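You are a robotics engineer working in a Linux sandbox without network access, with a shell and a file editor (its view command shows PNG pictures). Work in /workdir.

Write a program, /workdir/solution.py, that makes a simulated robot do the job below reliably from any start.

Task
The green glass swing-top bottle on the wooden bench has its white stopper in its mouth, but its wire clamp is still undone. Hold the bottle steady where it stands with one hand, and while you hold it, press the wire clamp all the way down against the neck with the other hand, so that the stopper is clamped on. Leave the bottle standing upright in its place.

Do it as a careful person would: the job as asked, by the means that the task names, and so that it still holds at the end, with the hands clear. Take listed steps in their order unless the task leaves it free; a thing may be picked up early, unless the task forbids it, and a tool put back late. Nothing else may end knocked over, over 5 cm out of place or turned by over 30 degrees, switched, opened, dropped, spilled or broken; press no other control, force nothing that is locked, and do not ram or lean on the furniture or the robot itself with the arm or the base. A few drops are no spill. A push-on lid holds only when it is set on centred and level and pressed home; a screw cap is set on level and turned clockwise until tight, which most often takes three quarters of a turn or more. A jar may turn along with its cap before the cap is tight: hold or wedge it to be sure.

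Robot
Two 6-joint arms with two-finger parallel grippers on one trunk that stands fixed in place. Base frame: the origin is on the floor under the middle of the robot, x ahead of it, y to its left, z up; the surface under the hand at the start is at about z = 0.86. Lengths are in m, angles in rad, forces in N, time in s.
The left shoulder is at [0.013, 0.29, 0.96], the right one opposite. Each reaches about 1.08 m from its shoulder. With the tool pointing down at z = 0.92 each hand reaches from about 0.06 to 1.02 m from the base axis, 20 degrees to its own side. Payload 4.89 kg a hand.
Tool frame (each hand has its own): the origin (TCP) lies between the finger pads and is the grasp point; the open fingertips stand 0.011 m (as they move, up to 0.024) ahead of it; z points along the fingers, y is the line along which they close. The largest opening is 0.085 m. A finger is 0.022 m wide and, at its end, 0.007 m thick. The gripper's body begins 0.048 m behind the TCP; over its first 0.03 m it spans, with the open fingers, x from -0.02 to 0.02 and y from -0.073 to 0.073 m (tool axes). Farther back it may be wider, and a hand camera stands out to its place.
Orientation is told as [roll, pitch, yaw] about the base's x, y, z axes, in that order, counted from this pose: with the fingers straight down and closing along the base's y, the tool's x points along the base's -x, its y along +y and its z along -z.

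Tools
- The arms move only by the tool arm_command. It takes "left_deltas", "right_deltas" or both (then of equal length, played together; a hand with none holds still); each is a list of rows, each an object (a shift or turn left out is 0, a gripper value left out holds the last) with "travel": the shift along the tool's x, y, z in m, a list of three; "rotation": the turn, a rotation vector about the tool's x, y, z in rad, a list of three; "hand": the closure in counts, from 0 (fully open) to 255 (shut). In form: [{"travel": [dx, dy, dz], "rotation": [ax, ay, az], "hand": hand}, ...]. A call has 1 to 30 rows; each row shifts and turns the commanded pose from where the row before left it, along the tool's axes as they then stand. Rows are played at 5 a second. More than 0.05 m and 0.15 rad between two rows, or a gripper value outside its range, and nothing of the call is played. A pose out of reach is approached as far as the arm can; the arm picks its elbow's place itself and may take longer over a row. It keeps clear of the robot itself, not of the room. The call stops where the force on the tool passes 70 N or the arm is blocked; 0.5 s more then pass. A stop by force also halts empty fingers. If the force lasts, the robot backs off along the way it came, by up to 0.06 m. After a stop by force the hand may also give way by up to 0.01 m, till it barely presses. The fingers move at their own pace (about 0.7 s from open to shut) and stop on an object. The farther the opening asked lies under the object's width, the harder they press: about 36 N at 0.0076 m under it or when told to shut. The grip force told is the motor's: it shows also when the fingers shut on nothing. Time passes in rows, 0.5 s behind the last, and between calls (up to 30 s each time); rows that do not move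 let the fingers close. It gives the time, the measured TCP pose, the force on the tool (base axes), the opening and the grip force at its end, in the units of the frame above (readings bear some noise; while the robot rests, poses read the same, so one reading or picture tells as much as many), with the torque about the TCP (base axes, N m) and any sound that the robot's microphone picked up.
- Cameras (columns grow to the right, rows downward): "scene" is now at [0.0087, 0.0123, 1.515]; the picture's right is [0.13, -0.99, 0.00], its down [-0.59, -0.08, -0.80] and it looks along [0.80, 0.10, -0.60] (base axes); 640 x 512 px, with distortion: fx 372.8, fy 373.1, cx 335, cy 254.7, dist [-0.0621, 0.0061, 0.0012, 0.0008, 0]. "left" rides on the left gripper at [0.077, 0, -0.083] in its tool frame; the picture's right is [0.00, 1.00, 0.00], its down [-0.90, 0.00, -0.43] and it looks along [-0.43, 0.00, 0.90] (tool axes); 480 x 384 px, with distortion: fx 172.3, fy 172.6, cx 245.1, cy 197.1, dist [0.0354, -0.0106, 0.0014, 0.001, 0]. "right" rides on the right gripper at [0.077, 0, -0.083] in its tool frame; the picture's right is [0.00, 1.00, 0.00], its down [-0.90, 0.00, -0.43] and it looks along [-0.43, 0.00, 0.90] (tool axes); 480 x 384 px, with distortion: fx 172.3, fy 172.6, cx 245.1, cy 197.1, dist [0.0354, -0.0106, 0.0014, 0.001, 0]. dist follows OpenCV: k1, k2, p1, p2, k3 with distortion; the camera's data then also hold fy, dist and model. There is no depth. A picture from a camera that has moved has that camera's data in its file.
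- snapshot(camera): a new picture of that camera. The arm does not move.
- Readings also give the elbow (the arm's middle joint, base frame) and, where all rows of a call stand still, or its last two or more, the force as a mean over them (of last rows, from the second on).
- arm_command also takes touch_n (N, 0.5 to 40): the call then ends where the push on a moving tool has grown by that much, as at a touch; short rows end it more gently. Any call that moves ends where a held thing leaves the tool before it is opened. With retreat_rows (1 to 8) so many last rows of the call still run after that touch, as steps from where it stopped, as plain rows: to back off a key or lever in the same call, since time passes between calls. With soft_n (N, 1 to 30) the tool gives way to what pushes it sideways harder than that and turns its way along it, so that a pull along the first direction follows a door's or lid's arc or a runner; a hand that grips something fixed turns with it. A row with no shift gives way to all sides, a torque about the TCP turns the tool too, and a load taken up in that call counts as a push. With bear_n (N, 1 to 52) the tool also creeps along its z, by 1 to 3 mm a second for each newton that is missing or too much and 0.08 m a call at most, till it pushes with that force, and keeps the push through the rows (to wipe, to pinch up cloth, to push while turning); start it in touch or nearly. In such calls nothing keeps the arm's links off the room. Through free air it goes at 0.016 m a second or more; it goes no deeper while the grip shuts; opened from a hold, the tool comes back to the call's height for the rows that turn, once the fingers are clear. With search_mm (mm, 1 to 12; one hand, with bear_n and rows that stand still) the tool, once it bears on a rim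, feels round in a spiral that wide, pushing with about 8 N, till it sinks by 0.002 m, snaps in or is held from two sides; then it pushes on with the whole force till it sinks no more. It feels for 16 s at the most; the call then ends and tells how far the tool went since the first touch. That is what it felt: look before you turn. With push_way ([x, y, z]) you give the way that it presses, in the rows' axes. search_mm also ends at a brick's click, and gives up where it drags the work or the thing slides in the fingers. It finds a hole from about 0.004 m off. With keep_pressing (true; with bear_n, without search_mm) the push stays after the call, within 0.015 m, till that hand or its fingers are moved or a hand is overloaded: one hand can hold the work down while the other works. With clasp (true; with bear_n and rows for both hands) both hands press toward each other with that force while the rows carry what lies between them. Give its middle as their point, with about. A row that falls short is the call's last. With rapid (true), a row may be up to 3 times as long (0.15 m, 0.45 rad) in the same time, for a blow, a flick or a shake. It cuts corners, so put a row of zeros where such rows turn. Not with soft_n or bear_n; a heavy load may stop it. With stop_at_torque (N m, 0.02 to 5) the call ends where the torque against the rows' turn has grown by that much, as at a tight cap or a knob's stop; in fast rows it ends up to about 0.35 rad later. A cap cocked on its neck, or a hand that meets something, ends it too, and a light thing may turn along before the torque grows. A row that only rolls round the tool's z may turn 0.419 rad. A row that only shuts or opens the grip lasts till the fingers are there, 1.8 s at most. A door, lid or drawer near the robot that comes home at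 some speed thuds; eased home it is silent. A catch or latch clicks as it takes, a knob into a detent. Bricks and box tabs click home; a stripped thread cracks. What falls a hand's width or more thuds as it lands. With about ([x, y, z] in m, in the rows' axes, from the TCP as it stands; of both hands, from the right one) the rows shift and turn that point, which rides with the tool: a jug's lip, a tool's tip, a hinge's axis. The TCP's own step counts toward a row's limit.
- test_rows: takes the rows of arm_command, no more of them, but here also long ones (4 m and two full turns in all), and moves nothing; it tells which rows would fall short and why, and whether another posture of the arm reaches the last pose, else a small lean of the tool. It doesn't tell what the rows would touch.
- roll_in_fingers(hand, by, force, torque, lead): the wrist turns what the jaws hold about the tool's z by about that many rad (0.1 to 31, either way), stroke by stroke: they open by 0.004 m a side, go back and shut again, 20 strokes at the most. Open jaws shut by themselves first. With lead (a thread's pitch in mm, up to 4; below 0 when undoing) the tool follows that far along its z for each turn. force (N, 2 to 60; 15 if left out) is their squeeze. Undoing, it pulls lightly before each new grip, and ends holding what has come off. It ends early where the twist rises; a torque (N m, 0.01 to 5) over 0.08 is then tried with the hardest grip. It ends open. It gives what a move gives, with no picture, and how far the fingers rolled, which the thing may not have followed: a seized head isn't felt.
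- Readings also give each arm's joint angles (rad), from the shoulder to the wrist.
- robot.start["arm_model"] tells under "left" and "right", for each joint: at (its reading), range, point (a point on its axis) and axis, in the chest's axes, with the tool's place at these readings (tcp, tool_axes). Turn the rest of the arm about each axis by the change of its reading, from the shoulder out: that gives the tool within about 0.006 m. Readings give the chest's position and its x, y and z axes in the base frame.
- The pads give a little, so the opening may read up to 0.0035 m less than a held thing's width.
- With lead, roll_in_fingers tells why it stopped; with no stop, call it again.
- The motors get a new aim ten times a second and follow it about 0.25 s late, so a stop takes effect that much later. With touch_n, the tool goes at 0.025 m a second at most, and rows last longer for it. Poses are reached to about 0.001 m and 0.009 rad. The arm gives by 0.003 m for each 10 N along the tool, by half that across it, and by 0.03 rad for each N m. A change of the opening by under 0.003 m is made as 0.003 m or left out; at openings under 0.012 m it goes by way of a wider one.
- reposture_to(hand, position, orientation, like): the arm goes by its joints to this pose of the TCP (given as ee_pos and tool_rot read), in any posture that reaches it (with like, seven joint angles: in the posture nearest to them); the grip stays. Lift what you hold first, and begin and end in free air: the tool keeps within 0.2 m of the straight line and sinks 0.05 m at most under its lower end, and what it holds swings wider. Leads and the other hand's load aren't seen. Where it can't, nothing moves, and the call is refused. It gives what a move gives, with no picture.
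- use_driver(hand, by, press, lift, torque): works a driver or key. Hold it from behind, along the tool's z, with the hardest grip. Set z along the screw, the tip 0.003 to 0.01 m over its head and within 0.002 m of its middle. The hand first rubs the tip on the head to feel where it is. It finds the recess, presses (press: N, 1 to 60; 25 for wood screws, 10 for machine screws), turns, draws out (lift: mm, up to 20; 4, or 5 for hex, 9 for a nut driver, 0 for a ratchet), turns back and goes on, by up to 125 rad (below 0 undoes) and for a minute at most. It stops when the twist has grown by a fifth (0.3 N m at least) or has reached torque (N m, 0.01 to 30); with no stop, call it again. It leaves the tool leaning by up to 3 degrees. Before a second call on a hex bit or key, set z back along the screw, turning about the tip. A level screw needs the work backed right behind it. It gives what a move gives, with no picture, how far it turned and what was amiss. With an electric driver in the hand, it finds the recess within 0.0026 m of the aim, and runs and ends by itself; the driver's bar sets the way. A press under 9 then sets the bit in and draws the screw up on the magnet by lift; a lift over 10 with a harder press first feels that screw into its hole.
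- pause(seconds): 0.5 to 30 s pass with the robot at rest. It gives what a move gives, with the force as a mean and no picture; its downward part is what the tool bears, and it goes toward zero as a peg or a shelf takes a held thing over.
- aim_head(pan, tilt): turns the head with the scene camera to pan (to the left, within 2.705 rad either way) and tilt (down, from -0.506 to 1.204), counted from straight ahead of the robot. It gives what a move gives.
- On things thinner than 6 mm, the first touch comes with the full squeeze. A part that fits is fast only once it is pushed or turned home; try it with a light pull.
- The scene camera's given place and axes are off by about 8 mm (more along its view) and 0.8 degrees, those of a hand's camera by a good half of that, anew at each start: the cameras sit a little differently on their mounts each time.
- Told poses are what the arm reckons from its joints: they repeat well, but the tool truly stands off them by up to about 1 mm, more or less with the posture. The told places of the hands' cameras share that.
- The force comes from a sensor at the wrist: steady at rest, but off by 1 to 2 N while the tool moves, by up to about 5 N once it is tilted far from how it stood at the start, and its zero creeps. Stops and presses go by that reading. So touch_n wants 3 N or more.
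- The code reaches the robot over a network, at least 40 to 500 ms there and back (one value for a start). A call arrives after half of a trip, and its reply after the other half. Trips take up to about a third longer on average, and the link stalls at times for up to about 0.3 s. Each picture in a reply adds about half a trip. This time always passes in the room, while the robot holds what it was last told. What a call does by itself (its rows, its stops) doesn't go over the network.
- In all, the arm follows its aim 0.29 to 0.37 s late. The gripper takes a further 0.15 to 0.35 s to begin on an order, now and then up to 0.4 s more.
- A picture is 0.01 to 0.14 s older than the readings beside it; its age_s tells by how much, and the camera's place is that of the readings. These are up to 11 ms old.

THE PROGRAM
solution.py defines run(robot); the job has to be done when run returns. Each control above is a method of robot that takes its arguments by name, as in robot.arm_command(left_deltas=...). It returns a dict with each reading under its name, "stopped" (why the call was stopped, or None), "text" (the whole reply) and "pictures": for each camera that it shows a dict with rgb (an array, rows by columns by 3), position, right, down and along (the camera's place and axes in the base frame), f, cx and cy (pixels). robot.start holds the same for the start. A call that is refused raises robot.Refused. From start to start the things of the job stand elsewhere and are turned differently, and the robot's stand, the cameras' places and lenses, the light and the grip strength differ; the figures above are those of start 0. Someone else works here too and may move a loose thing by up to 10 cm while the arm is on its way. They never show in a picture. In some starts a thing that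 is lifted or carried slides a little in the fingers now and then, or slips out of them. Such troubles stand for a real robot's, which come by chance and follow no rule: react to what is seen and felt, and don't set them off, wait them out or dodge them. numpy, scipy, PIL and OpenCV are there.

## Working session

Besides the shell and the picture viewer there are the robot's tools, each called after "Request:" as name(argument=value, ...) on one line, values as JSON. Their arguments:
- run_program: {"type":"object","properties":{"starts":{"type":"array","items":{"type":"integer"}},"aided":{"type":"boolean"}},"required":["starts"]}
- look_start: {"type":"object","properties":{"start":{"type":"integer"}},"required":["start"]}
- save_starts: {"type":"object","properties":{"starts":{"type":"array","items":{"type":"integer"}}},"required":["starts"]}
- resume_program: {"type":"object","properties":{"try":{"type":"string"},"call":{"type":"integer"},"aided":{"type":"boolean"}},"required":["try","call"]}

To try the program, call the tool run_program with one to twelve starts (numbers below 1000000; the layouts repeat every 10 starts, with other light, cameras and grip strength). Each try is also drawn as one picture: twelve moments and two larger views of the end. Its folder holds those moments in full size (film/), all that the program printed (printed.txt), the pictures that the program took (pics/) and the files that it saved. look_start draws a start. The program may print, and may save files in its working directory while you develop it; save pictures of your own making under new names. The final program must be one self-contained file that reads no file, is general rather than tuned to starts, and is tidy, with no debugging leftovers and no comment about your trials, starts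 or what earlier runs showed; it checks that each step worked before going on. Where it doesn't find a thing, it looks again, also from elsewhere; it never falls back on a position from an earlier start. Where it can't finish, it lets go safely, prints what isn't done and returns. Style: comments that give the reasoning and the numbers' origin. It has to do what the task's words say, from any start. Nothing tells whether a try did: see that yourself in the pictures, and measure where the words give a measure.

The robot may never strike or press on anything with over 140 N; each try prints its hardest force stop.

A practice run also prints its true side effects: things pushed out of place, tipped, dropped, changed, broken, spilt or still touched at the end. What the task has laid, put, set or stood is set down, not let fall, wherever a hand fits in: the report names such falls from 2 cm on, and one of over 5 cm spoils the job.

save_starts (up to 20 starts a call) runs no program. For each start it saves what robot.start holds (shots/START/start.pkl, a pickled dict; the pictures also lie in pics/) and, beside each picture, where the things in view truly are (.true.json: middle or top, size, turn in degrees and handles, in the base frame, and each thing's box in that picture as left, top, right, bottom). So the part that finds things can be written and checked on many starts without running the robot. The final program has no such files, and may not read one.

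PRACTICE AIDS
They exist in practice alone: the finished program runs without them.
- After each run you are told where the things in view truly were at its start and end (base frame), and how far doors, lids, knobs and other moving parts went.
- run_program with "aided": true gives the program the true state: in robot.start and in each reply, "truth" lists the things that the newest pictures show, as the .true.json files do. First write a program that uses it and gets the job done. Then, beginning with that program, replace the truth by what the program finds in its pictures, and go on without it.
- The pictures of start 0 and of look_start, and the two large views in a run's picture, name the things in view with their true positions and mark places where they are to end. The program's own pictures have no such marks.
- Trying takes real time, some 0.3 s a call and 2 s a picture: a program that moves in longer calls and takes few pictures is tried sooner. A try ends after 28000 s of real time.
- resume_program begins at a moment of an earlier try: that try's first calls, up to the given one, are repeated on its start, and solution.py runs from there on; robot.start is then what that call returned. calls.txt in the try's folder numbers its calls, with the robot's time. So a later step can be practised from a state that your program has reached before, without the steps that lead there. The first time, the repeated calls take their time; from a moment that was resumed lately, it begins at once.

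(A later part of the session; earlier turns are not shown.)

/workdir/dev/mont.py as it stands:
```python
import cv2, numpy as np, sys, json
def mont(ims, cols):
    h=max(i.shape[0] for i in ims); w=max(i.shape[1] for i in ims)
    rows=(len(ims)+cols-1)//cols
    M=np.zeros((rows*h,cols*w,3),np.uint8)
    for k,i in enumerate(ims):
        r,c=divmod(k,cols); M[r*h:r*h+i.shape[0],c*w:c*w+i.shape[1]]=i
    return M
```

View /workdir/view/a.png

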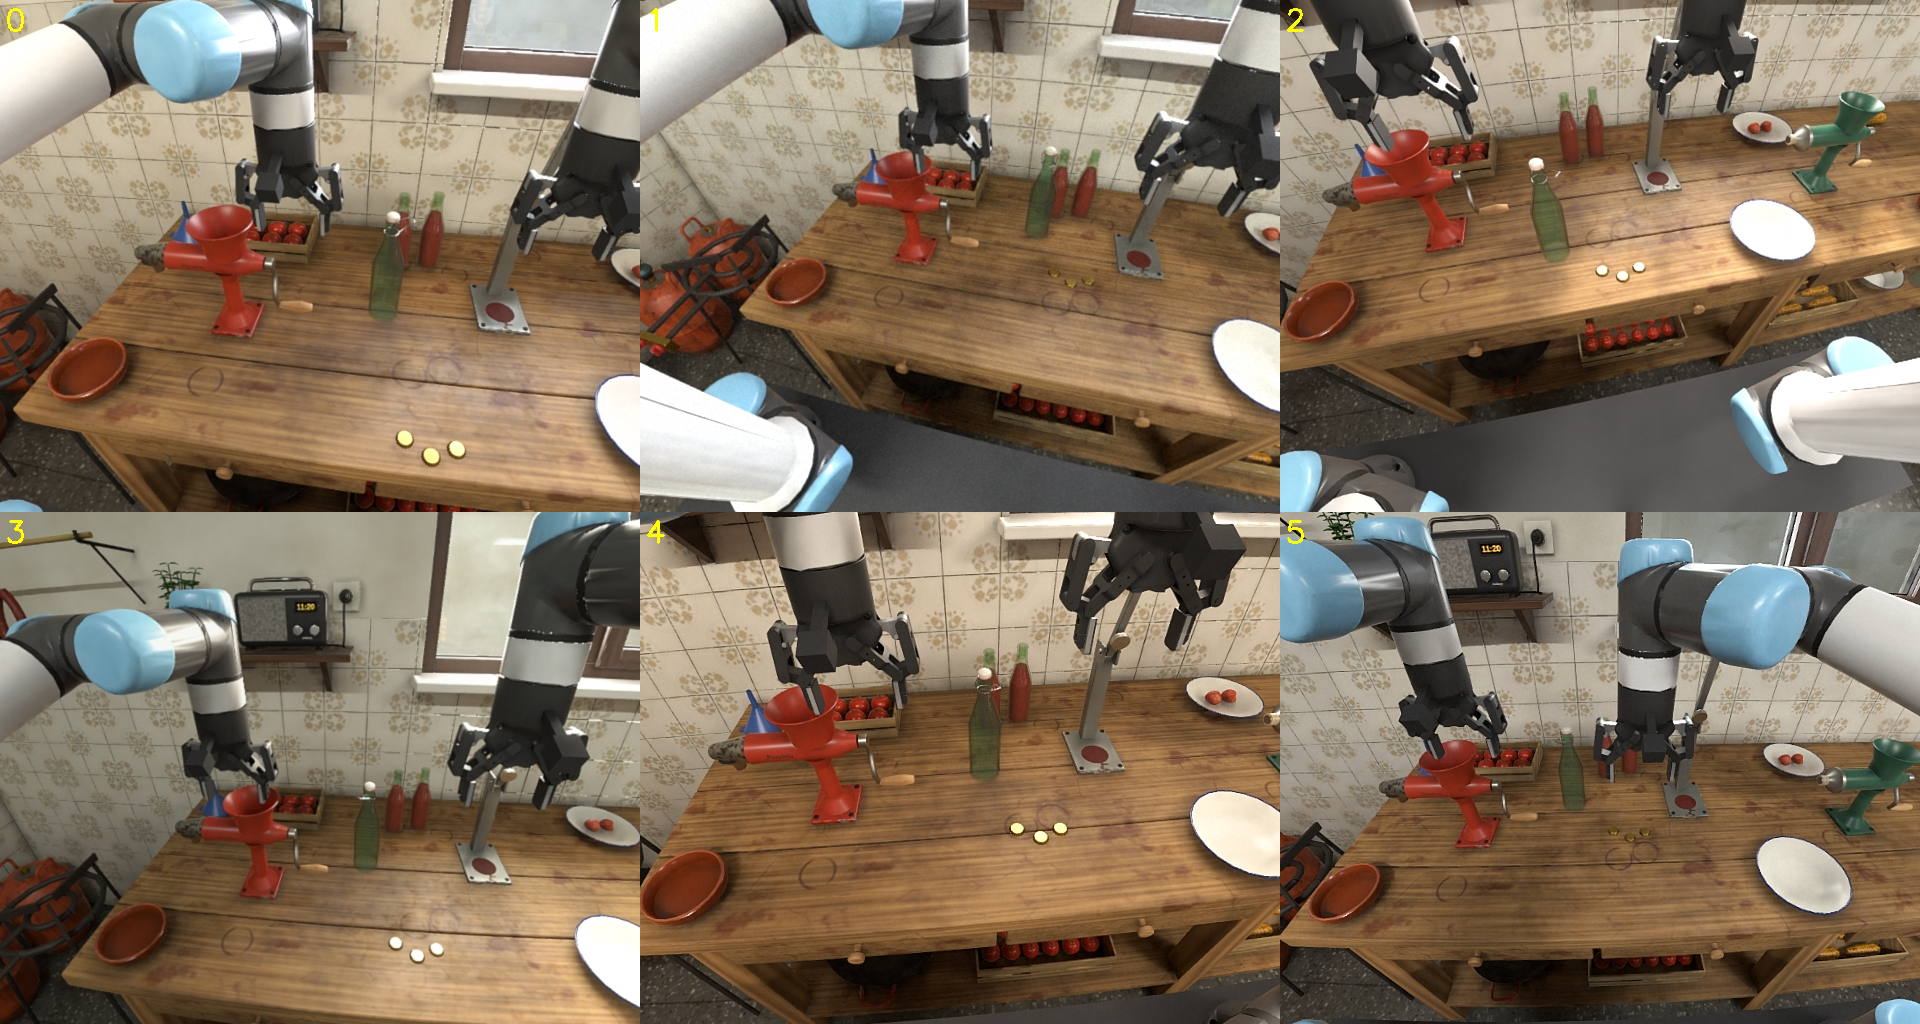

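View /workdir/view/b.png

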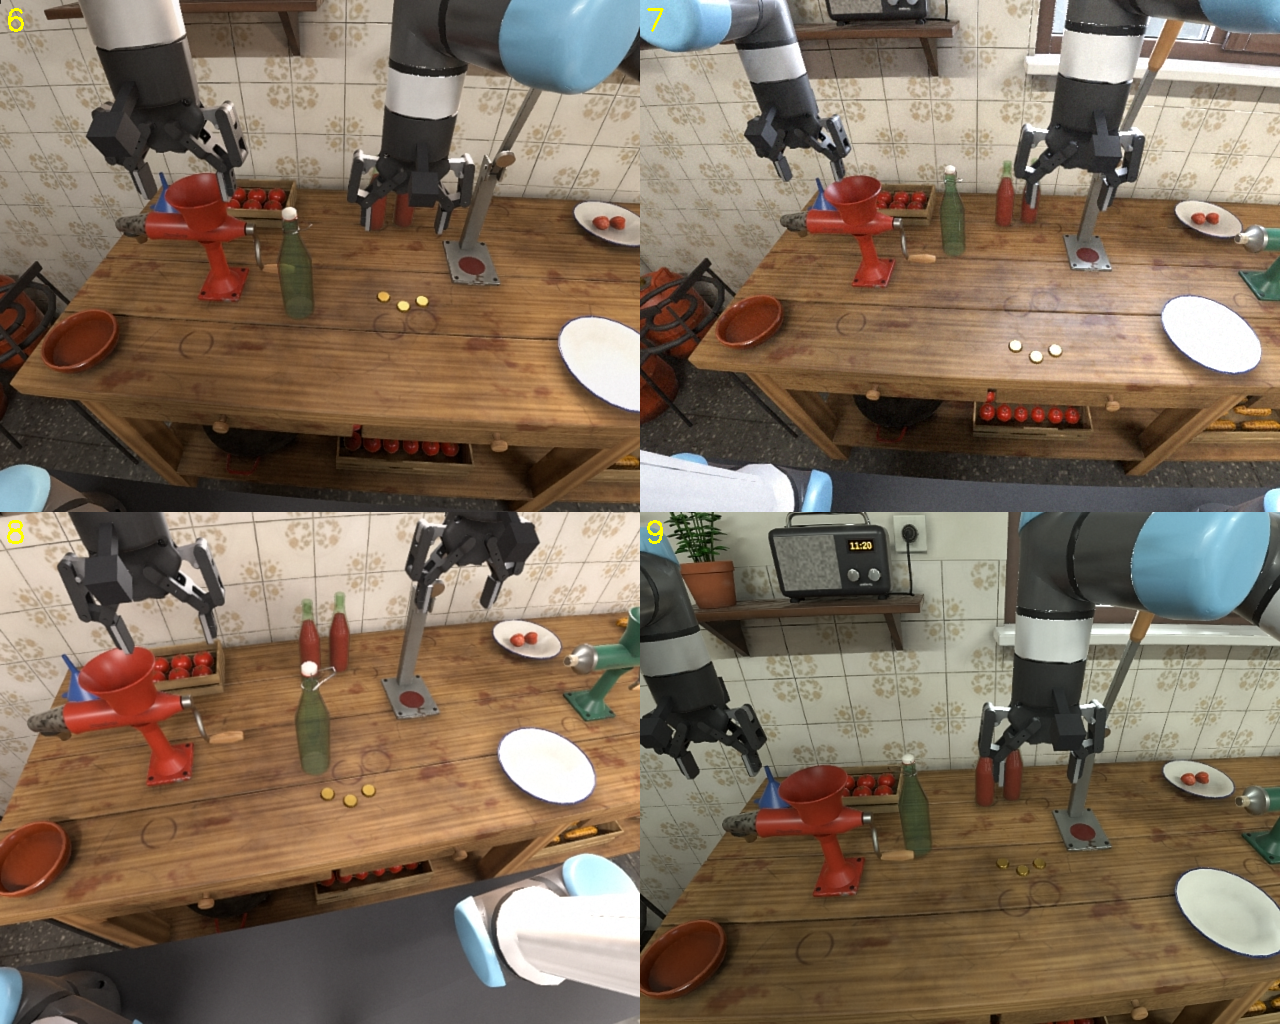

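View /workdir/view/c.png

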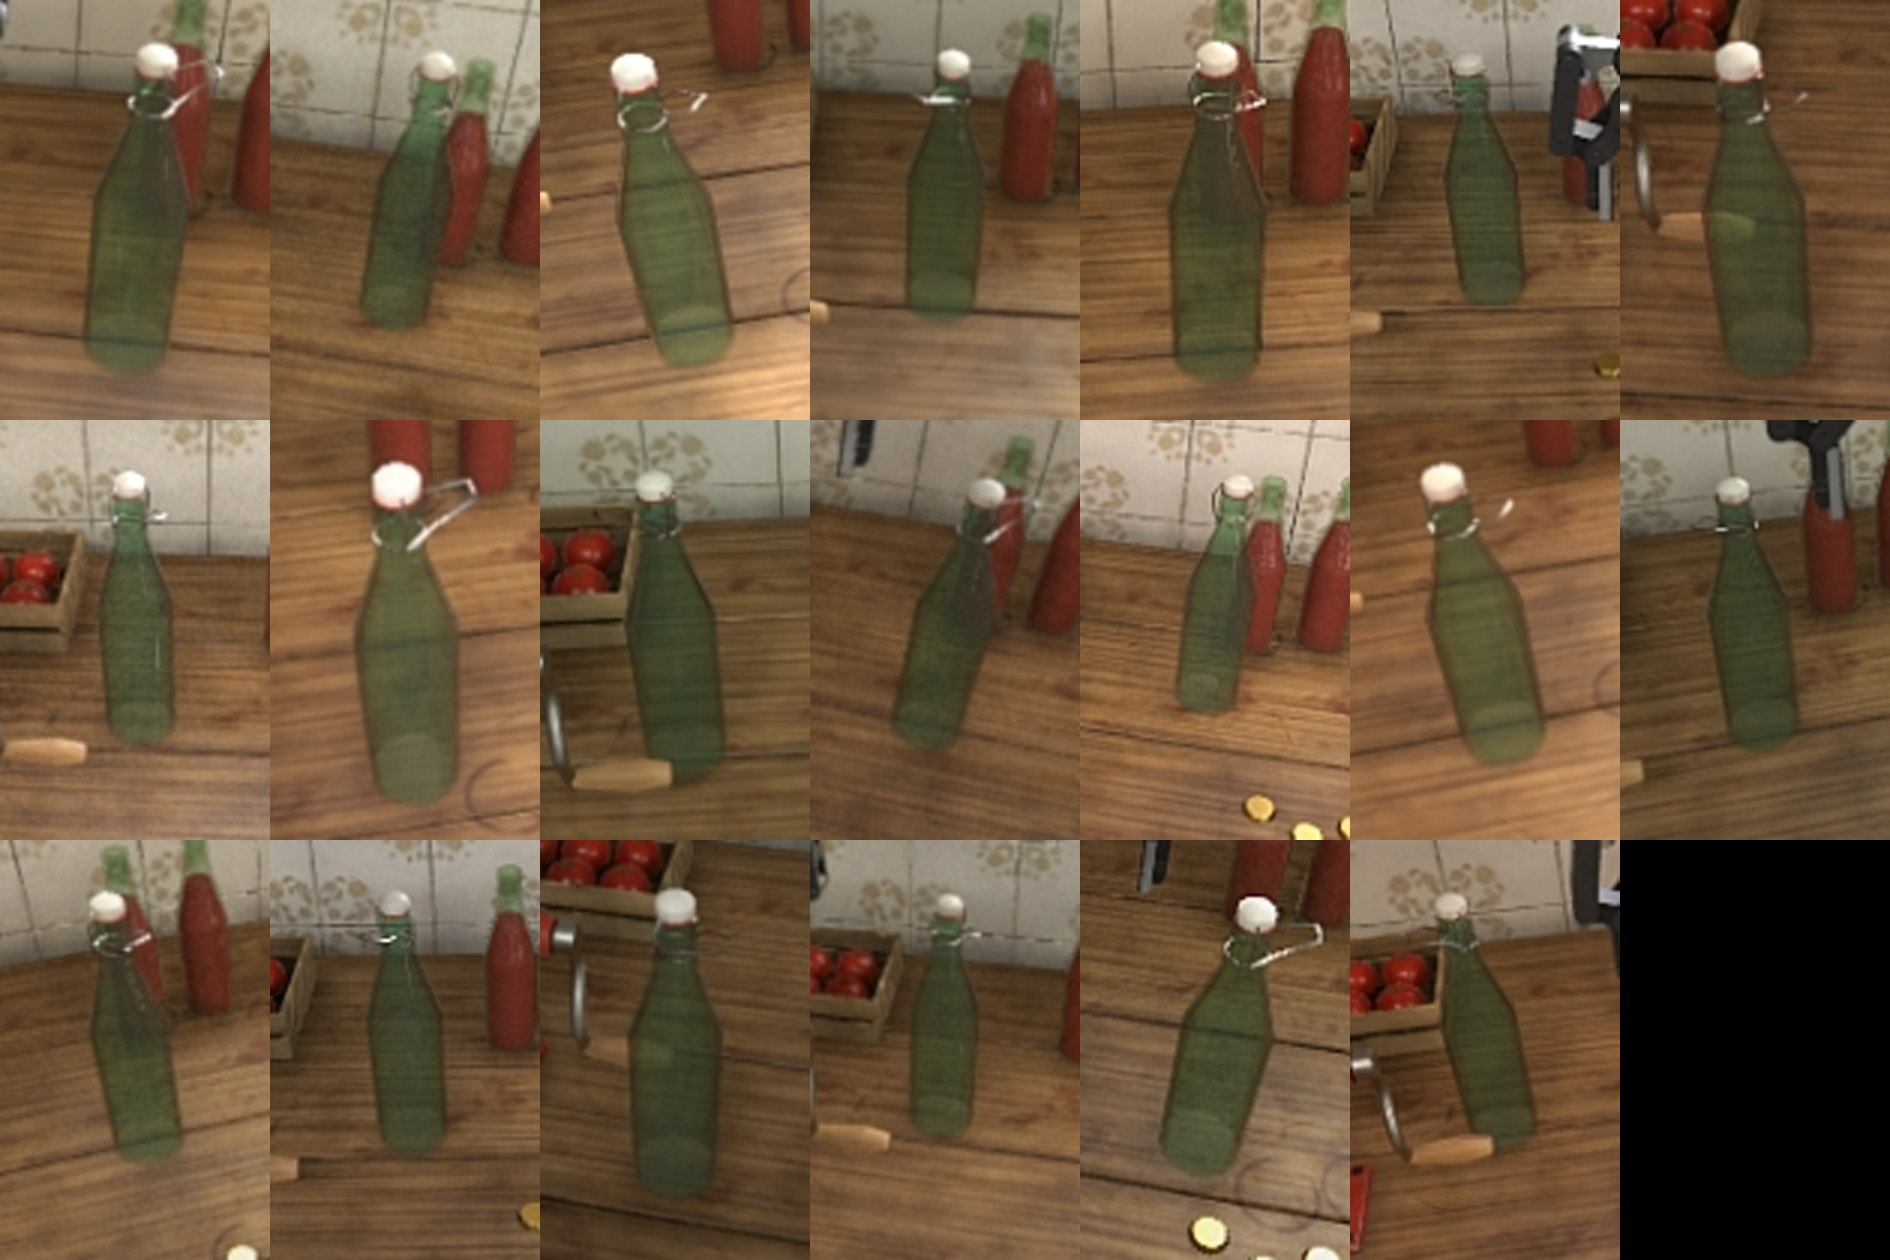

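```bash
cd /workdir; cat > dev/k0.py <<'EOF'
import pickle, numpy as np
from scipy.spatial.transform import Rotation as Rot
np.set_printoptions(precision=4,suppress=True)
for st in (0,5):
  s=pickle.load(open(f'shots/{st}/start.pkl','rb'))
  for h in ('left','right'):
    m=s['arm_model'][h]
    T=np.eye(4); 
    print(h)
    for i in range(7):
        a=np.array(m['axis'][i]);p=np.array(m['point'][i])
        print(i,T[:3,:3]@p+T[:3,3],T[:3,:3]@a)
        if np.linalg.norm(a)<.5: continue
        R=Rot.from_rotvec(a/np.linalg.norm(a)*-m['at'][i]).as_matrix()
        E=np.eye(4);E[:3,:3]=R;E[:3,3]=p-R@p
        T=T@E
    print('tcp',T[:3,:3]@m['tcp']+T[:3,3]); print((T[:3,:3]@np.array(m['tool_axes']).T).T)
for st in range(20):
  s=pickle.load(open(f'shots/{st}/start.pkl','rb'))
  print(st,s['left_ee_pos'],s['left_tool_rot'],s['right_ee_pos'],s['right_tool_rot'],s['head pan, tilt'],s['chest position'],s['pictures']['scene']['position'],s['pictures']['scene']['f'],s['pictures']['left']['f'],s['pictures']['right']['f'])
EOF
python3 dev/k0.py
```

```text
left
0 [0.06 0.42 0.  ] [ 0.  0. -1.]
1 [0.06  0.282 0.   ] [0.0001 1.     0.    ]
2 [0.06  0.282 0.   ] [0. 0. 0.]
3 [0.06  0.413 0.425] [ 0.0001  1.     -0.    ]
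4 [0.06  0.413 0.817] [-0.0001 -1.     -0.    ]
5 [0.06  0.286 0.817] [ 1.     -0.0001  0.0001]
6 [0.1601 0.186  0.817 ] [ 0.      1.     -0.0001]
tcp [0.1601 0.044  0.817 ]
[[-1.      0.     -0.0001]
 [ 0.0001 -0.0001 -1.    ]
 [-0.     -1.      0.0001]]
right
0 [ 0.06 -0.42  0.  ] [0. 0. 1.]
1 [ 0.06  -0.282  0.   ] [-0.  1.  0.]
2 [ 0.06  -0.282  0.   ] [0. 0. 0.]
3 [ 0.06  -0.413  0.425] [-0.  1. -0.]
4 [ 0.0601 -0.413   0.8171] [ 0. -1. -0.]
5 [ 0.0601 -0.286   0.8171] [-1.     -0.      0.0001]
6 [ 0.16   -0.1861  0.817 ] [-0.0001  1.     -0.0001]
tcp [ 0.1601 -0.044   0.8171]
[[-1.     -0.0001  0.0001]
 [ 0.0001  0.0001  1.    ]
 [-0.0001  1.     -0.0001]]
left
0 [0.06 0.42 0.  ] [ 0.  0. -1.]
1 [0.06  0.282 0.   ] [-0.0001  1.      0.    ]
2 [ 0.06   0.282 -0.   ] [0. 0. 0.]
3 [0.0601 0.4131 0.425 ] [-0.0001  1.     -0.    ]
4 [0.06  0.413 0.817] [ 0.0001 -1.      0.    ]
5 [0.06  0.286 0.817] [1.     0.0001 0.0001]
6 [0.16  0.186 0.817] [ 0.      1.     -0.0001]
tcp [0.16  0.044 0.817]
[[-1.      0.     -0.0001]
 [ 0.0001 -0.0001 -1.    ]
 [-0.     -1.      0.0001]]
right
0 [ 0.06 -0.42  0.  ] [0. 0. 1.]
1 [ 0.06  -0.282  0.   ] [0. 1. 0.]
2 [ 0.06  -0.282 -0.   ] [0. 0. 0.]
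3 [ 0.06   -0.4131  0.425 ] [ 0.  1. -0.]
4 [ 0.06  -0.413  0.817] [-0. -1.  0.]
5 [ 0.06  -0.286  0.817] [-1.  0.  0.]
6 [ 0.1601 -0.186   0.817 ] [-0.  1.  0.]
tcp [ 0.16  -0.044  0.817]
[[-1.     -0.      0.0001]
 [ 0.0001 -0.      1.    ]
 [-0.      1.      0.    ]]
0 [0.4554, 0.1332, 1.2268] [0.0, -0.002, 0.0] [0.4181, -0.2237, 1.2499] [0.0, -0.002, 0.002] [0.129, 0.641] [-0.0001, -0.0001, 0.9601] [0.0087 0.0123 1.515 ] 372.8 172.3 172.3
1 [0.4452, 0.1636, 1.2268] [0.0, 0.0, 0.0] [0.3505, -0.1666, 1.2868] [0.002, 0.0, 0.0] [0.239, 0.789] [0.0001, -0.0001, 0.96] [0.0001 0.0209 1.5014] 317.0 172.3 172.3
2 [0.3623, 0.1381, 1.2955] [0.002, -0.002, 0.0] [0.4201, -0.2198, 1.2613] [0.0, 0.0, 0.0] [-0.195, 0.909] [-0.0001, -0.0001, 0.9601] [-0.0061 -0.0158  1.4911] 315.6 172.3 172.3
3 [0.4214, 0.2175, 1.2604] [-0.002, 0.0, 0.0] [0.3491, -0.1691, 1.3217] [0.002, 0.0, 0.0] [0.08, 0.489] [-0.0001, 0.0001, 0.9598] [0.0141 0.008  1.5298] 311.7 172.3 172.3
4 [0.374, 0.102, 1.2685] [0.0, 0.0, 0.0] [0.3413, -0.183, 1.3404] [0.0, 0.002, 0.003] [-0.084, 0.761] [-0.0, -0.0002, 0.96] [ 0.0037 -0.0075  1.5038] 381.3 172.3 172.3
5 [0.4186, 0.2236, 1.2541] [0.0, 0.001, 0.0] [0.3834, -0.0596, 1.2267] [0.0, 0.0, 0.0] [-0.031, 0.646] [0.0001, 0.0, 0.9599] [ 0.0093 -0.0029  1.5145] 292.8 172.3 172.3
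6 [0.3355, 0.1942, 1.297] [-0.002, 0.002, 0.005] [0.383, -0.058, 1.2272] [0.002, -0.002, 0.001] [0.066, 0.75] [0.0001, 0.0001, 0.9601] [0.0043 0.006  1.5049] 358.5 172.3 172.3
7 [0.475, 0.2981, 1.2602] [0.0, 0.0, 0.0] [0.3746, -0.1012, 1.2845] [0.0, 0.0, 0.0] [0.054, 0.731] [0.0, -0.0002, 0.96] [0.0053 0.005  1.5065] 321.4 172.3 172.3
8 [0.3727, 0.1082, 1.2758] [0.0, 0.0, 0.001] [0.401, -0.2536, 1.2709] [0.0, -0.002, 0.0] [-0.187, 0.923] [-0.0, 0.0001, 0.96] [-0.0068 -0.0149  1.49  ] 340.1 172.3 172.3
9 [0.4539, 0.3284, 1.2571] [0.0, 0.0, 0.0] [0.3712, -0.1125, 1.2788] [0.0, 0.0, 0.0] [-0.077, 0.583] [0.0, 0.0001, 0.96] [ 0.0114 -0.0075  1.5205] 350.9 172.3 172.3
10 [0.3731, 0.1083, 1.3024] [0.002, 0.0, 0.0] [0.3513, -0.1647, 1.2907] [0.002, 0.0, 0.0] [0.295, 0.819] [0.0001, 0.0001, 0.96] [-0.0028  0.0253  1.4988] 299.7 172.3 172.3
11 [0.3502, 0.1671, 1.3097] [0.0, 0.002, 0.0] [0.3441, -0.1806, 1.3285] [0.002, -0.002, 0.0] [0.218, 0.613] [-0.0001, -0.0001, 0.96] [0.0082 0.0209 1.5177] 291.4 172.3 172.3
12 [0.3557, 0.1546, 1.3203] [-0.002, -0.002, 0.0] [0.4391, -0.1791, 1.2265] [0.0, 0.0, 0.0] [-0.253, 0.731] [0.0002, -0.0, 0.9601] [ 0.0026 -0.0229  1.5066] 315.1 172.3 172.3
13 [0.3514, 0.1642, 1.2788] [0.0, 0.0, -0.002] [0.372, -0.1108, 1.307] [0.0, 0.0, 0.0] [-0.234, 0.476] [0.0001, -0.0001, 0.96] [ 0.012  -0.0234  1.5312] 302.5 172.3 172.3
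14 [0.3767, 0.0953, 1.2271] [-0.002, -0.002, 0.002] [0.3437, -0.1804, 1.3149] [0.002, 0.0, 0.0] [-0.326, 0.848] [-0.0001, -0.0, 0.96] [-0.0053 -0.0272  1.4962] 294.7 172.3 172.3
15 [0.4105, 0.2374, 1.2604] [0.0, 0.0, 0.0] [0.3733, -0.1052, 1.2518] [0.0, 0.0, 0.0] [-0.009, 0.574] [-0.0001, 0.0, 0.96] [ 0.012  -0.0009  1.5214] 305.3 172.3 172.3
16 [0.4567, 0.3254, 1.264] [0.0, 0.0, 0.0] [0.3806, -0.0737, 1.2899] [0.003, 0.0, -0.003] [0.209, 0.625] [0.0001, 0.0002, 0.9601] [0.008  0.02   1.5166] 327.0 172.3 172.3
17 [0.5096, 0.2333, 1.2267] [0.0, 0.0, 0.0] [0.4587, -0.1175, 1.2265] [-0.002, 0.0, 0.002] [0.194, 0.476] [0.0002, 0.0001, 0.9601] [0.0129 0.0193 1.5312] 294.4 172.3 172.3
18 [0.3833, 0.0609, 1.2268] [0.0, -0.002, 0.002] [0.3733, -0.2926, 1.3434] [0.0, 0.0, 0.002] [0.216, 0.719] [0.0001, 0.0, 0.96] [0.004  0.0198 1.5075] 294.8 172.3 172.3
19 [0.3845, 0.2777, 1.3389] [0.0, 0.0, 0.0] [0.3772, -0.0905, 1.2529] [0.0, 0.0, 0.0] [-0.199, 0.737] [-0.0001, 0.0001, 0.96] [ 0.0115 -0.0196  1.4987] 293.8 172.3 172.3
```

```bash
cd /workdir; cat > solution.py <<'EOF'
import numpy as np
from scipy.spatial.transform import Rotation as Rot
D=np.diag([-1.,1,-1])
def pose(r,h): return np.array(r[h+'_ee_pos']), Rot.from_euler('xyz',r[h+'_tool_rot']).as_matrix()@D
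def move(robot,r,h,p,R,hand=None):
    p0,R0=pose(r,h)
    rv=Rot.from_matrix(R0.T@R).as_rotvec()
    n=int(max(1,np.ceil(np.linalg.norm(p-p0)/0.045),np.ceil(np.linalg.norm(rv)/0.14)))
    rows=[];Rk=R0
    for k in range(n):
        row={'travel':(Rk.T@(p-p0)/n).tolist(),'rotation':(rv/n).tolist()}
        if hand is not None: row['hand']=hand
        rows.append(row); Rk=Rk@Rot.from_rotvec(rv/n).as_matrix()
    for i in range(0,n,30):
        r=robot.arm_command(**{h+'_deltas':rows[i:i+30]})
    print(r['text']); print(list(r.keys()), list(r.get('pictures',{}).keys()))
    return r
def tool(az,tilt):
    # wrist stands toward azimuth az, tilt from vertical; camera on the outer/lower side
    u=np.array([np.cos(az),np.sin(az),0]); z=-np.sin(tilt)*u-np.cos(tilt)*np.array([0,0,1.])
    x=np.cos(tilt)*u-np.sin(tilt)*np.array([0,0,1.])
    return np.column_stack([x,np.cross(z,x),z])
def run(robot):
    r=robot.start
    T=r['truth']; print(T)
    things=T['things'] if isinstance(T,dict) else T
    b=[o for o in things if o['name']=='swing-top bottle'][0]
    c=np.array(b['centre'][:2]+[1.10])
    r=move(robot,r,'left',np.array([.35,.35,1.3]),tool(np.pi,0))
    for az,tilt,d,z in [(180,0,0.0,1.2),(180,0,0.0,1.165),(180,30,0.06,1.17),(180,45,0.06,1.14),(180,60,0.06,1.12),(215,60,0.06,1.12),(215,45,0.06,1.18),(270,20,0.02,1.19)]:
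        a=np.radians(az)
        p=np.array([c[0]+d*np.cos(a),c[1]+d*np.sin(a),z])
        r=move(robot,r,'right',p,tool(a,np.radians(tilt)))
        s=robot.snapshot(camera='right'); 
    print(s['text'], list(s.keys()))
EOF
```

```text
(no output)
```

Request:
run_program(starts=[8], aided=true)

```text
start 8: the program ran to its end; ended at 17 s after 17 calls; force stops 0; side effects: none; picture: runs/002_start8/film.png
truly, at the start (base frame, m): swing-top bottle middle [0.479, -0.062, 0.99], turned -175.0 degrees; bottle wire bail middle [0.481, -0.087, 1.107], turned to 80.0 degrees (shut 0.0, open 80.0); bottle capper lever middle [0.617, -0.35, 1.315], turned to 0.0 degrees (shut 0.0, open 73.0); bottle stopper middle [0.479, -0.062, 1.128], turned to 0.0 degrees (shut 0.0, open 115.0); tomato mill crank middle [0.538, 0.146, 0.962], turned to 0.0 degrees (shut 0.0, open 360.0); crown cap middle [0.382, -0.165, 0.863], turned 169.0 degrees; crown cap middle [0.364, -0.12, 0.863], turned 117.0 degrees; crown cap middle [0.39, -0.075, 0.863], turned 140.0 degrees
truly, at the end (base frame, m): swing-top bottle middle [0.479, -0.062, 0.99], turned -175.0 degrees; bottle wire bail middle [0.481, -0.087, 1.107], turned to 80.0 degrees (shut 0.0, open 80.0); bottle stopper middle [0.479, -0.062, 1.128], turned to 0.0 degrees (shut 0.0, open 115.0); bottle capper lever middle [0.617, -0.35, 1.315], turned to 0.0 degrees (shut 0.0, open 73.0); tomato mill crank middle [0.538, 0.146, 0.962], turned to 0.0 degrees (shut 0.0, open 360.0); crown cap middle [0.39, -0.075, 0.863], turned 140.0 degrees; crown cap middle [0.364, -0.12, 0.863], turned 117.0 degrees; crown cap middle [0.382, -0.165, 0.863], turned 169.0 degrees; open tomato bottle middle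 [0.798, -0.1, 0.972], turned 90.0 degrees; open tomato bottle middle [0.818, -0.185, 0.972], turned 90.0 degrees
truly, parts that move: bottle wire bail turns from 0 (shut) to 80 (open) degrees: 80 at the start, 80 to 80 on the way, 80 at the end; bottle capper lever turns from 0 (shut) to 73 (open) degrees: 0 at the start, 0 to 0 on the way, 0 at the end; bottle stopper turns from 0 (shut) to 115 (open) degrees: 0 at the start, 0 to 0 on the way, 0 at the end; tomato mill crank turns from 0 (shut) to 360 (open) degrees: 0 at the start, 0 to 0 on the way, 0 at the end
truth', 'pictures'] []
t: 13.7
left_ee_pos: [0.3498, 0.3498, 1.2996]
left_tool_rot: [0.0, 0.0, 0.0]
left_force: [0.6, 0.4, 0.1]
left_moment: [-0.05, 0.08, -0.01]
left_width: 0.0851
left_grip_force: 0.0
left_joint angles: [-0.229, -0.422, 0.0, 1.475, 1.052, 1.571, -0.227]
left_elbow: [-0.108, 0.374, 1.3479]
right_ee_pos: [0.43, -0.0964, 1.1803]
right_tool_rot: [0.007, -0.783, 0.602]
right_force: [0.7, -0.3, -1.1]
right_moment: [0.1, -0.02, 0.06]
right_width: 0.0851
right_grip_force: 0.1
right_joint angles: [0.347, -0.398, 0.0, 2.147, 2.513, 1.386, -0.182]
right_elbow: [-0.0969, -0.47, 1.3521]
right joints allow a turn about the tool's z of: [3.142, -2.793]
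chest position: [-0.0, -0.0, 0.96]
chest axes: [[1.0, -0.0001, -0.0001], [0.0001, 1.0, 0.0001], [0.0001, -0.0001, 1.0]]
head pan, tilt: [-0.187, 0.923]
['stopped', 'text', 't', 'left_ee_pos', 'left_tool_rot', 'left_force', 'left_moment', 'left_width', 'left_grip_force', 'left_joint angles', 'left_elbow', 'right_ee_pos', 'right_tool_rot', 'right_force', 'right_moment', 'right_width', 'right_grip_force', 'right_joint angles', 'right_elbow', "right joints allow a turn about the tool's z of", 'chest position', 'chest axes', 'head pan, tilt', 'truth', 'pictures'] []
t: 16.4
left_ee_pos: [0.3495, 0.3498, 1.2997]
left_tool_rot: [0.0, 0.0, 0.002]
left_force: [0.5, 1.1, 0.9]
left_moment: [-0.17, 0.08, -0.01]
left_width: 0.0851
left_grip_force: 0.1
left_joint angles: [-0.229, -0.422, 0.0, 1.475, 1.052, 1.571, -0.227]
left_elbow: [-0.108, 0.374, 1.3479]
right_ee_pos: [0.4788, -0.082, 1.1898]
right_tool_rot: [-0.004, -0.349, 1.574]
right_force: [-0.4, -0.8, 0.3]
right_moment: [0.1, -0.04, -0.02]
right_width: 0.0851
right_grip_force: 0.1
right_joint angles: [0.271, -0.047, 0.0, 1.56, 1.613, 1.236, -1.286]
right_elbow: [0.0393, -0.4188, 1.3849]
right joints allow a turn about the tool's z of: [4.189, -1.745]
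chest position: [-0.0001, 0.0001, 0.96]
chest axes: [[1.0, 0.0001, 0.0001], [-0.0001, 1.0, 0.0], [-0.0001, 0.0, 1.0]]
head pan, tilt: [-0.187, 0.923]
['stopped', 'text', 't', 'left_ee_pos', 'left_tool_rot', 'left_force', 'left_moment', 'left_width', 'left_grip_force', 'left_joint angles', 'left_elbow', 'right_ee_pos', 'right_tool_rot', 'right_force', 'right_moment', 'right_width', 'right_grip_force', 'right_joint angles', 'right_elbow', "right joints allow a turn about the tool's z of", 'chest position', 'chest axes', 'head pan, tilt', 'truth', 'pictures'] []
taken ['stopped', 'text', 'taken', 'truth', 'pictures']
```

```bash
cd /workdir; ls runs/002_start8 runs/002_start8/*/; cat runs/002_start8/calls.txt | cut -c1-200; python3 -c "
import sys,glob; sys.path.insert(0,'dev')
from mont import *
fs=sorted(glob.glob('runs/002_start8/pics/*right.png'))
print(fs)
cv2.imwrite('view/a.png',mont([cv2.imread(f) for f in fs],3))"
```

```text
runs/002_start8:
calls.txt
film
film.png
pics
printed.txt
solution.py

runs/002_start8/film/:
00_0s.png
01_0s.png
02_5s.png
03_5s.png
04_5s.png
05_10s.png
06_10s.png
07_16s.png
08_16s.png
09_16s.png
10_17s.png
11_17s.png

runs/002_start8/pics/:
000_left.json
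000_left.png
000_right.json
000_right.png
000_scene.json
000_scene.png
003_right.json
003_right.png
006_right.json
006_right.png
008_right.json
008_right.png
010_right.json
010_right.png
012_right.json
012_right.png
015_right.json
015_right.png
017_right.json
017_right.png
020_right.json
020_right.png
1 1.9 s arm_command
2 3.8 s arm_command
3 4.0 s snapshot
4 5.1 s arm_command
5 5.3 s snapshot
6 7.0 s arm_command
7 7.2 s snapshot
8 8.5 s arm_command
9 8.7 s snapshot
10 10.0 s arm_command
11 10.2 s snapshot
12 12.2 s arm_command
13 12.3 s snapshot
14 13.7 s arm_command
15 13.9 s snapshot
16 16.4 s arm_command
17 16.6 s snapshot
['runs/002_start8/pics/000_right.png', 'runs/002_start8/pics/003_right.png', 'runs/002_start8/pics/006_right.png', 'runs/002_start8/pics/008_right.png', 'runs/002_start8/pics/010_right.png', 'runs/002_start8/pics/012_right.png', 'runs/002_start8/pics/015_right.png', 'runs/002_start8/pics/017_right.png', 'runs/002_start8/pics/020_right.png']
```

View /workdir/view/a.png

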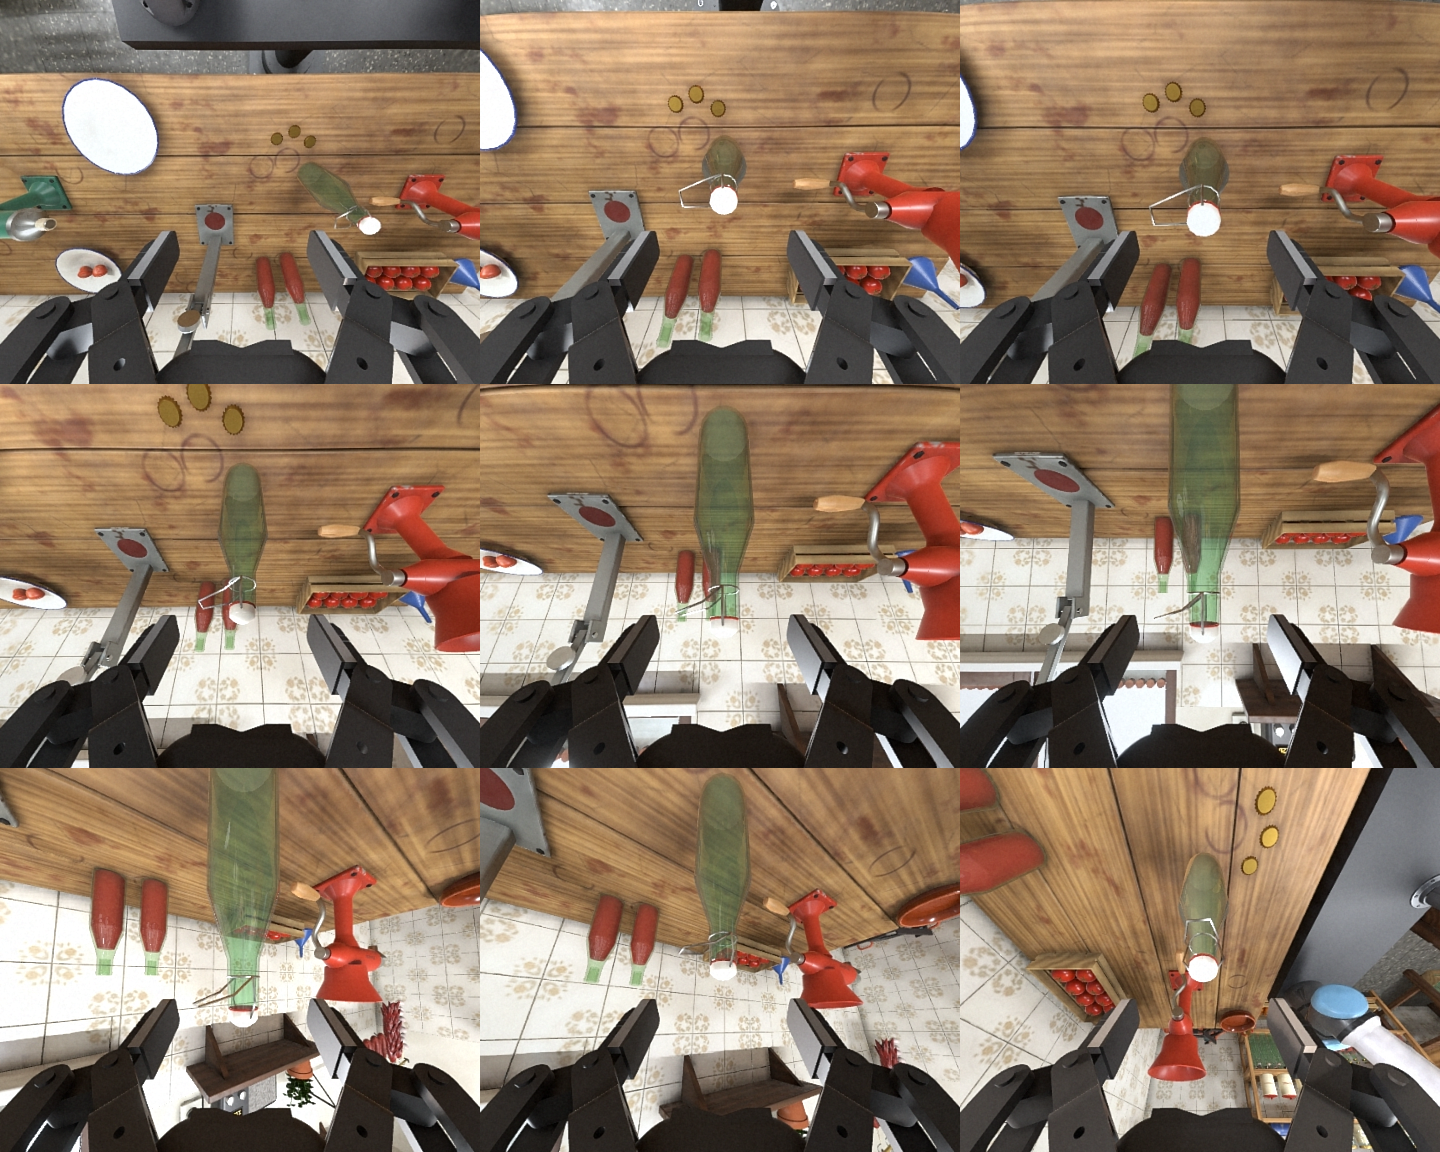

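View /workdir/runs/002_start8/film.png

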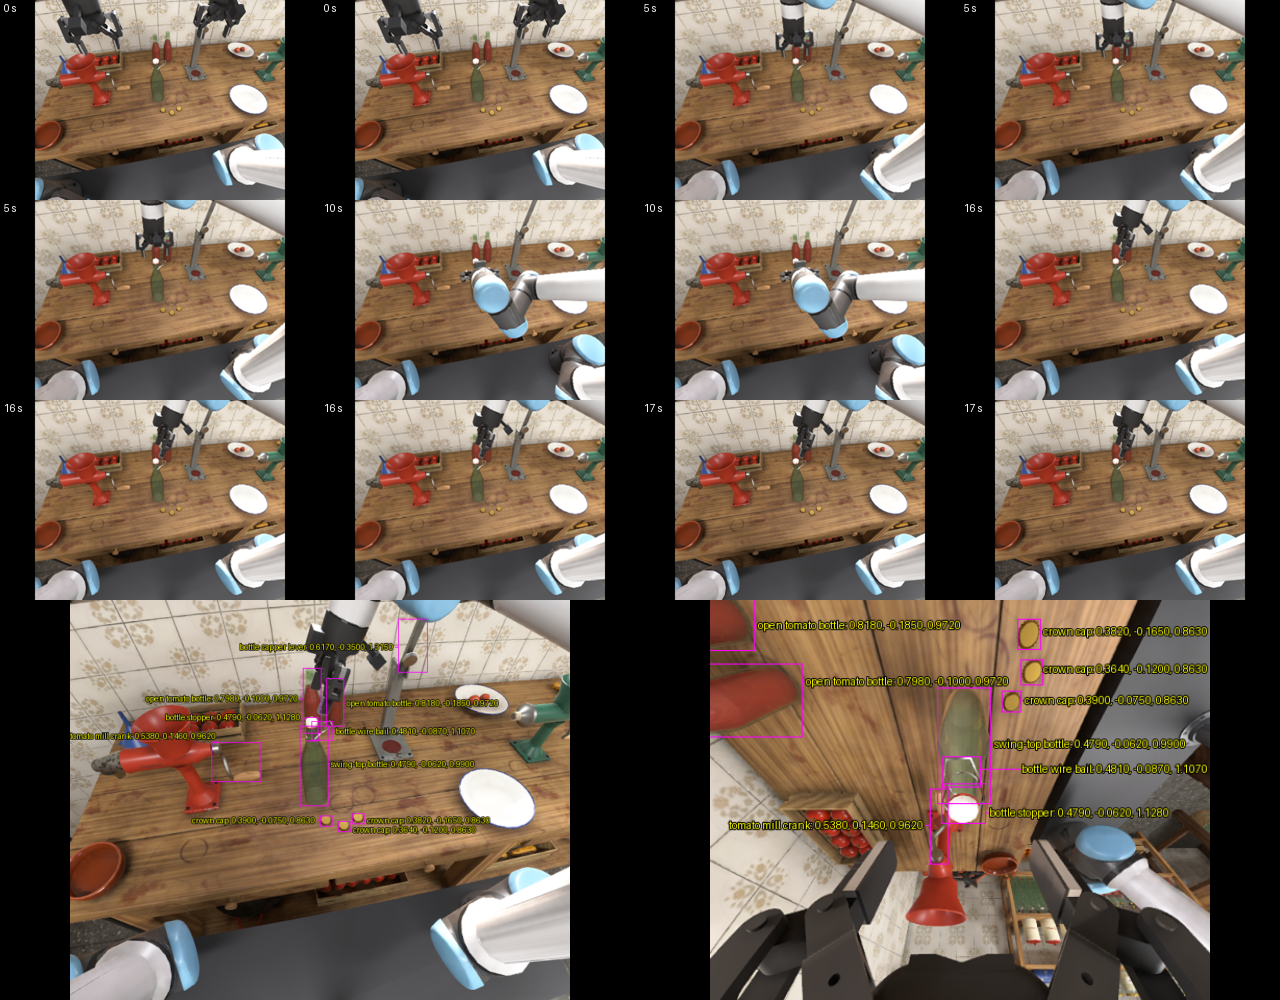

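```bash
cd /workdir; cat > dev/cam.py <<'EOF'
import numpy as np, cv2, json
def load(f):
    c=json.load(open(f.replace('.png','.json'))); 
    for k in ('position','right','down','along','dist'): c[k]=np.array(c[k],float)
    c['rgb']=cv2.imread(f)[...,::-1].copy(); return c
def project(c,P):
    P=np.asarray(P,float); d=P-c['position']
    z=d@c['along']; x=d@c['right']/z; y=d@c['down']/z
    k1,k2,p1,p2,k3=c['dist']; r2=x*x+y*y; s=1+r2*(k1+r2*(k2+r2*k3))
    return np.stack([c['cx']+c['f']*(x*s+2*p1*x*y+p2*(r2+2*x*x)),c['cy']+c['fy']*(y*s+p1*(r2+2*y*y)+2*p2*x*y)],-1)
def ray(c,uv):
    K=np.array([[c['f'],0,c['cx']],[0,c['fy'],c['cy']],[0,0,1]])
    n=cv2.undistortPoints(np.array(uv,float).reshape(-1,1,2),K,c['dist']).reshape(-1,2)
    d=n[:,:1]*c['right']+n[:,1:]*c['down']+c['along']
    return d/np.linalg.norm(d,axis=1,keepdims=True)
def plane(c,o,a,b,ra,rb,res):
    A=np.arange(ra[0],ra[1],res);B=np.arange(rb[1],rb[0],-res)
    P=np.asarray(o)+A[None,:,None]*np.asarray(a)+B[:,None,None]*np.asarray(b)
    uv=project(c,P).astype(np.float32)
    return cv2.remap(c['rgb'],uv[...,0],uv[...,1],cv2.INTER_CUBIC)
EOF
python3 -c "
import sys; sys.path.insert(0,'dev')
from mont import *; from cam import *
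ims=[]
for n in ('003','006','008','012','015','020'):
    c=load(f'runs/002_start8/pics/{n}_right.png')
    u,v=project(c,[.479,-.075,1.10]).astype(int)
    ims.append(cv2.resize(c['rgb'][v-45:v+45,u-45:u+45,::-1],None,fx=7,fy=7,interpolation=cv2.INTER_CUBIC))
cv2.imwrite('view/a.png',mont(ims,3))
ims=[]
for n in ('010','012','015'):
    c=load(f'runs/002_start8/pics/{n}_right.png')
    d=np.array([.479,-.062,0])-c['position']; d[2]=0; d/=np.linalg.norm(d)
    m=plane(c,[.479,-.062,0],[d[1],-d[0],0],[0,0,1],(-.06,.07),(.85,1.15),.0003)[...,::-1].copy()
    for z in np.arange(.86,1.15,.02):
        y=int((1.15-z)/.0003); cv2.line(m,(0,y),(30,y),(255,0,0),1); cv2.putText(m,'%.2f'%z,(32,y+4),0,.45,(255,0,0),1)
    for x in np.arange(-.06,.07,.01):
        u=int((x+.06)/.0003); cv2.line(m,(u,0),(u,20 if abs(x)>1e-6 else 1000),(255,0,0),1)
    ims.append(m)
cv2.imwrite('view/b.png',mont(ims,3))
"
```

```text
(no output)
```

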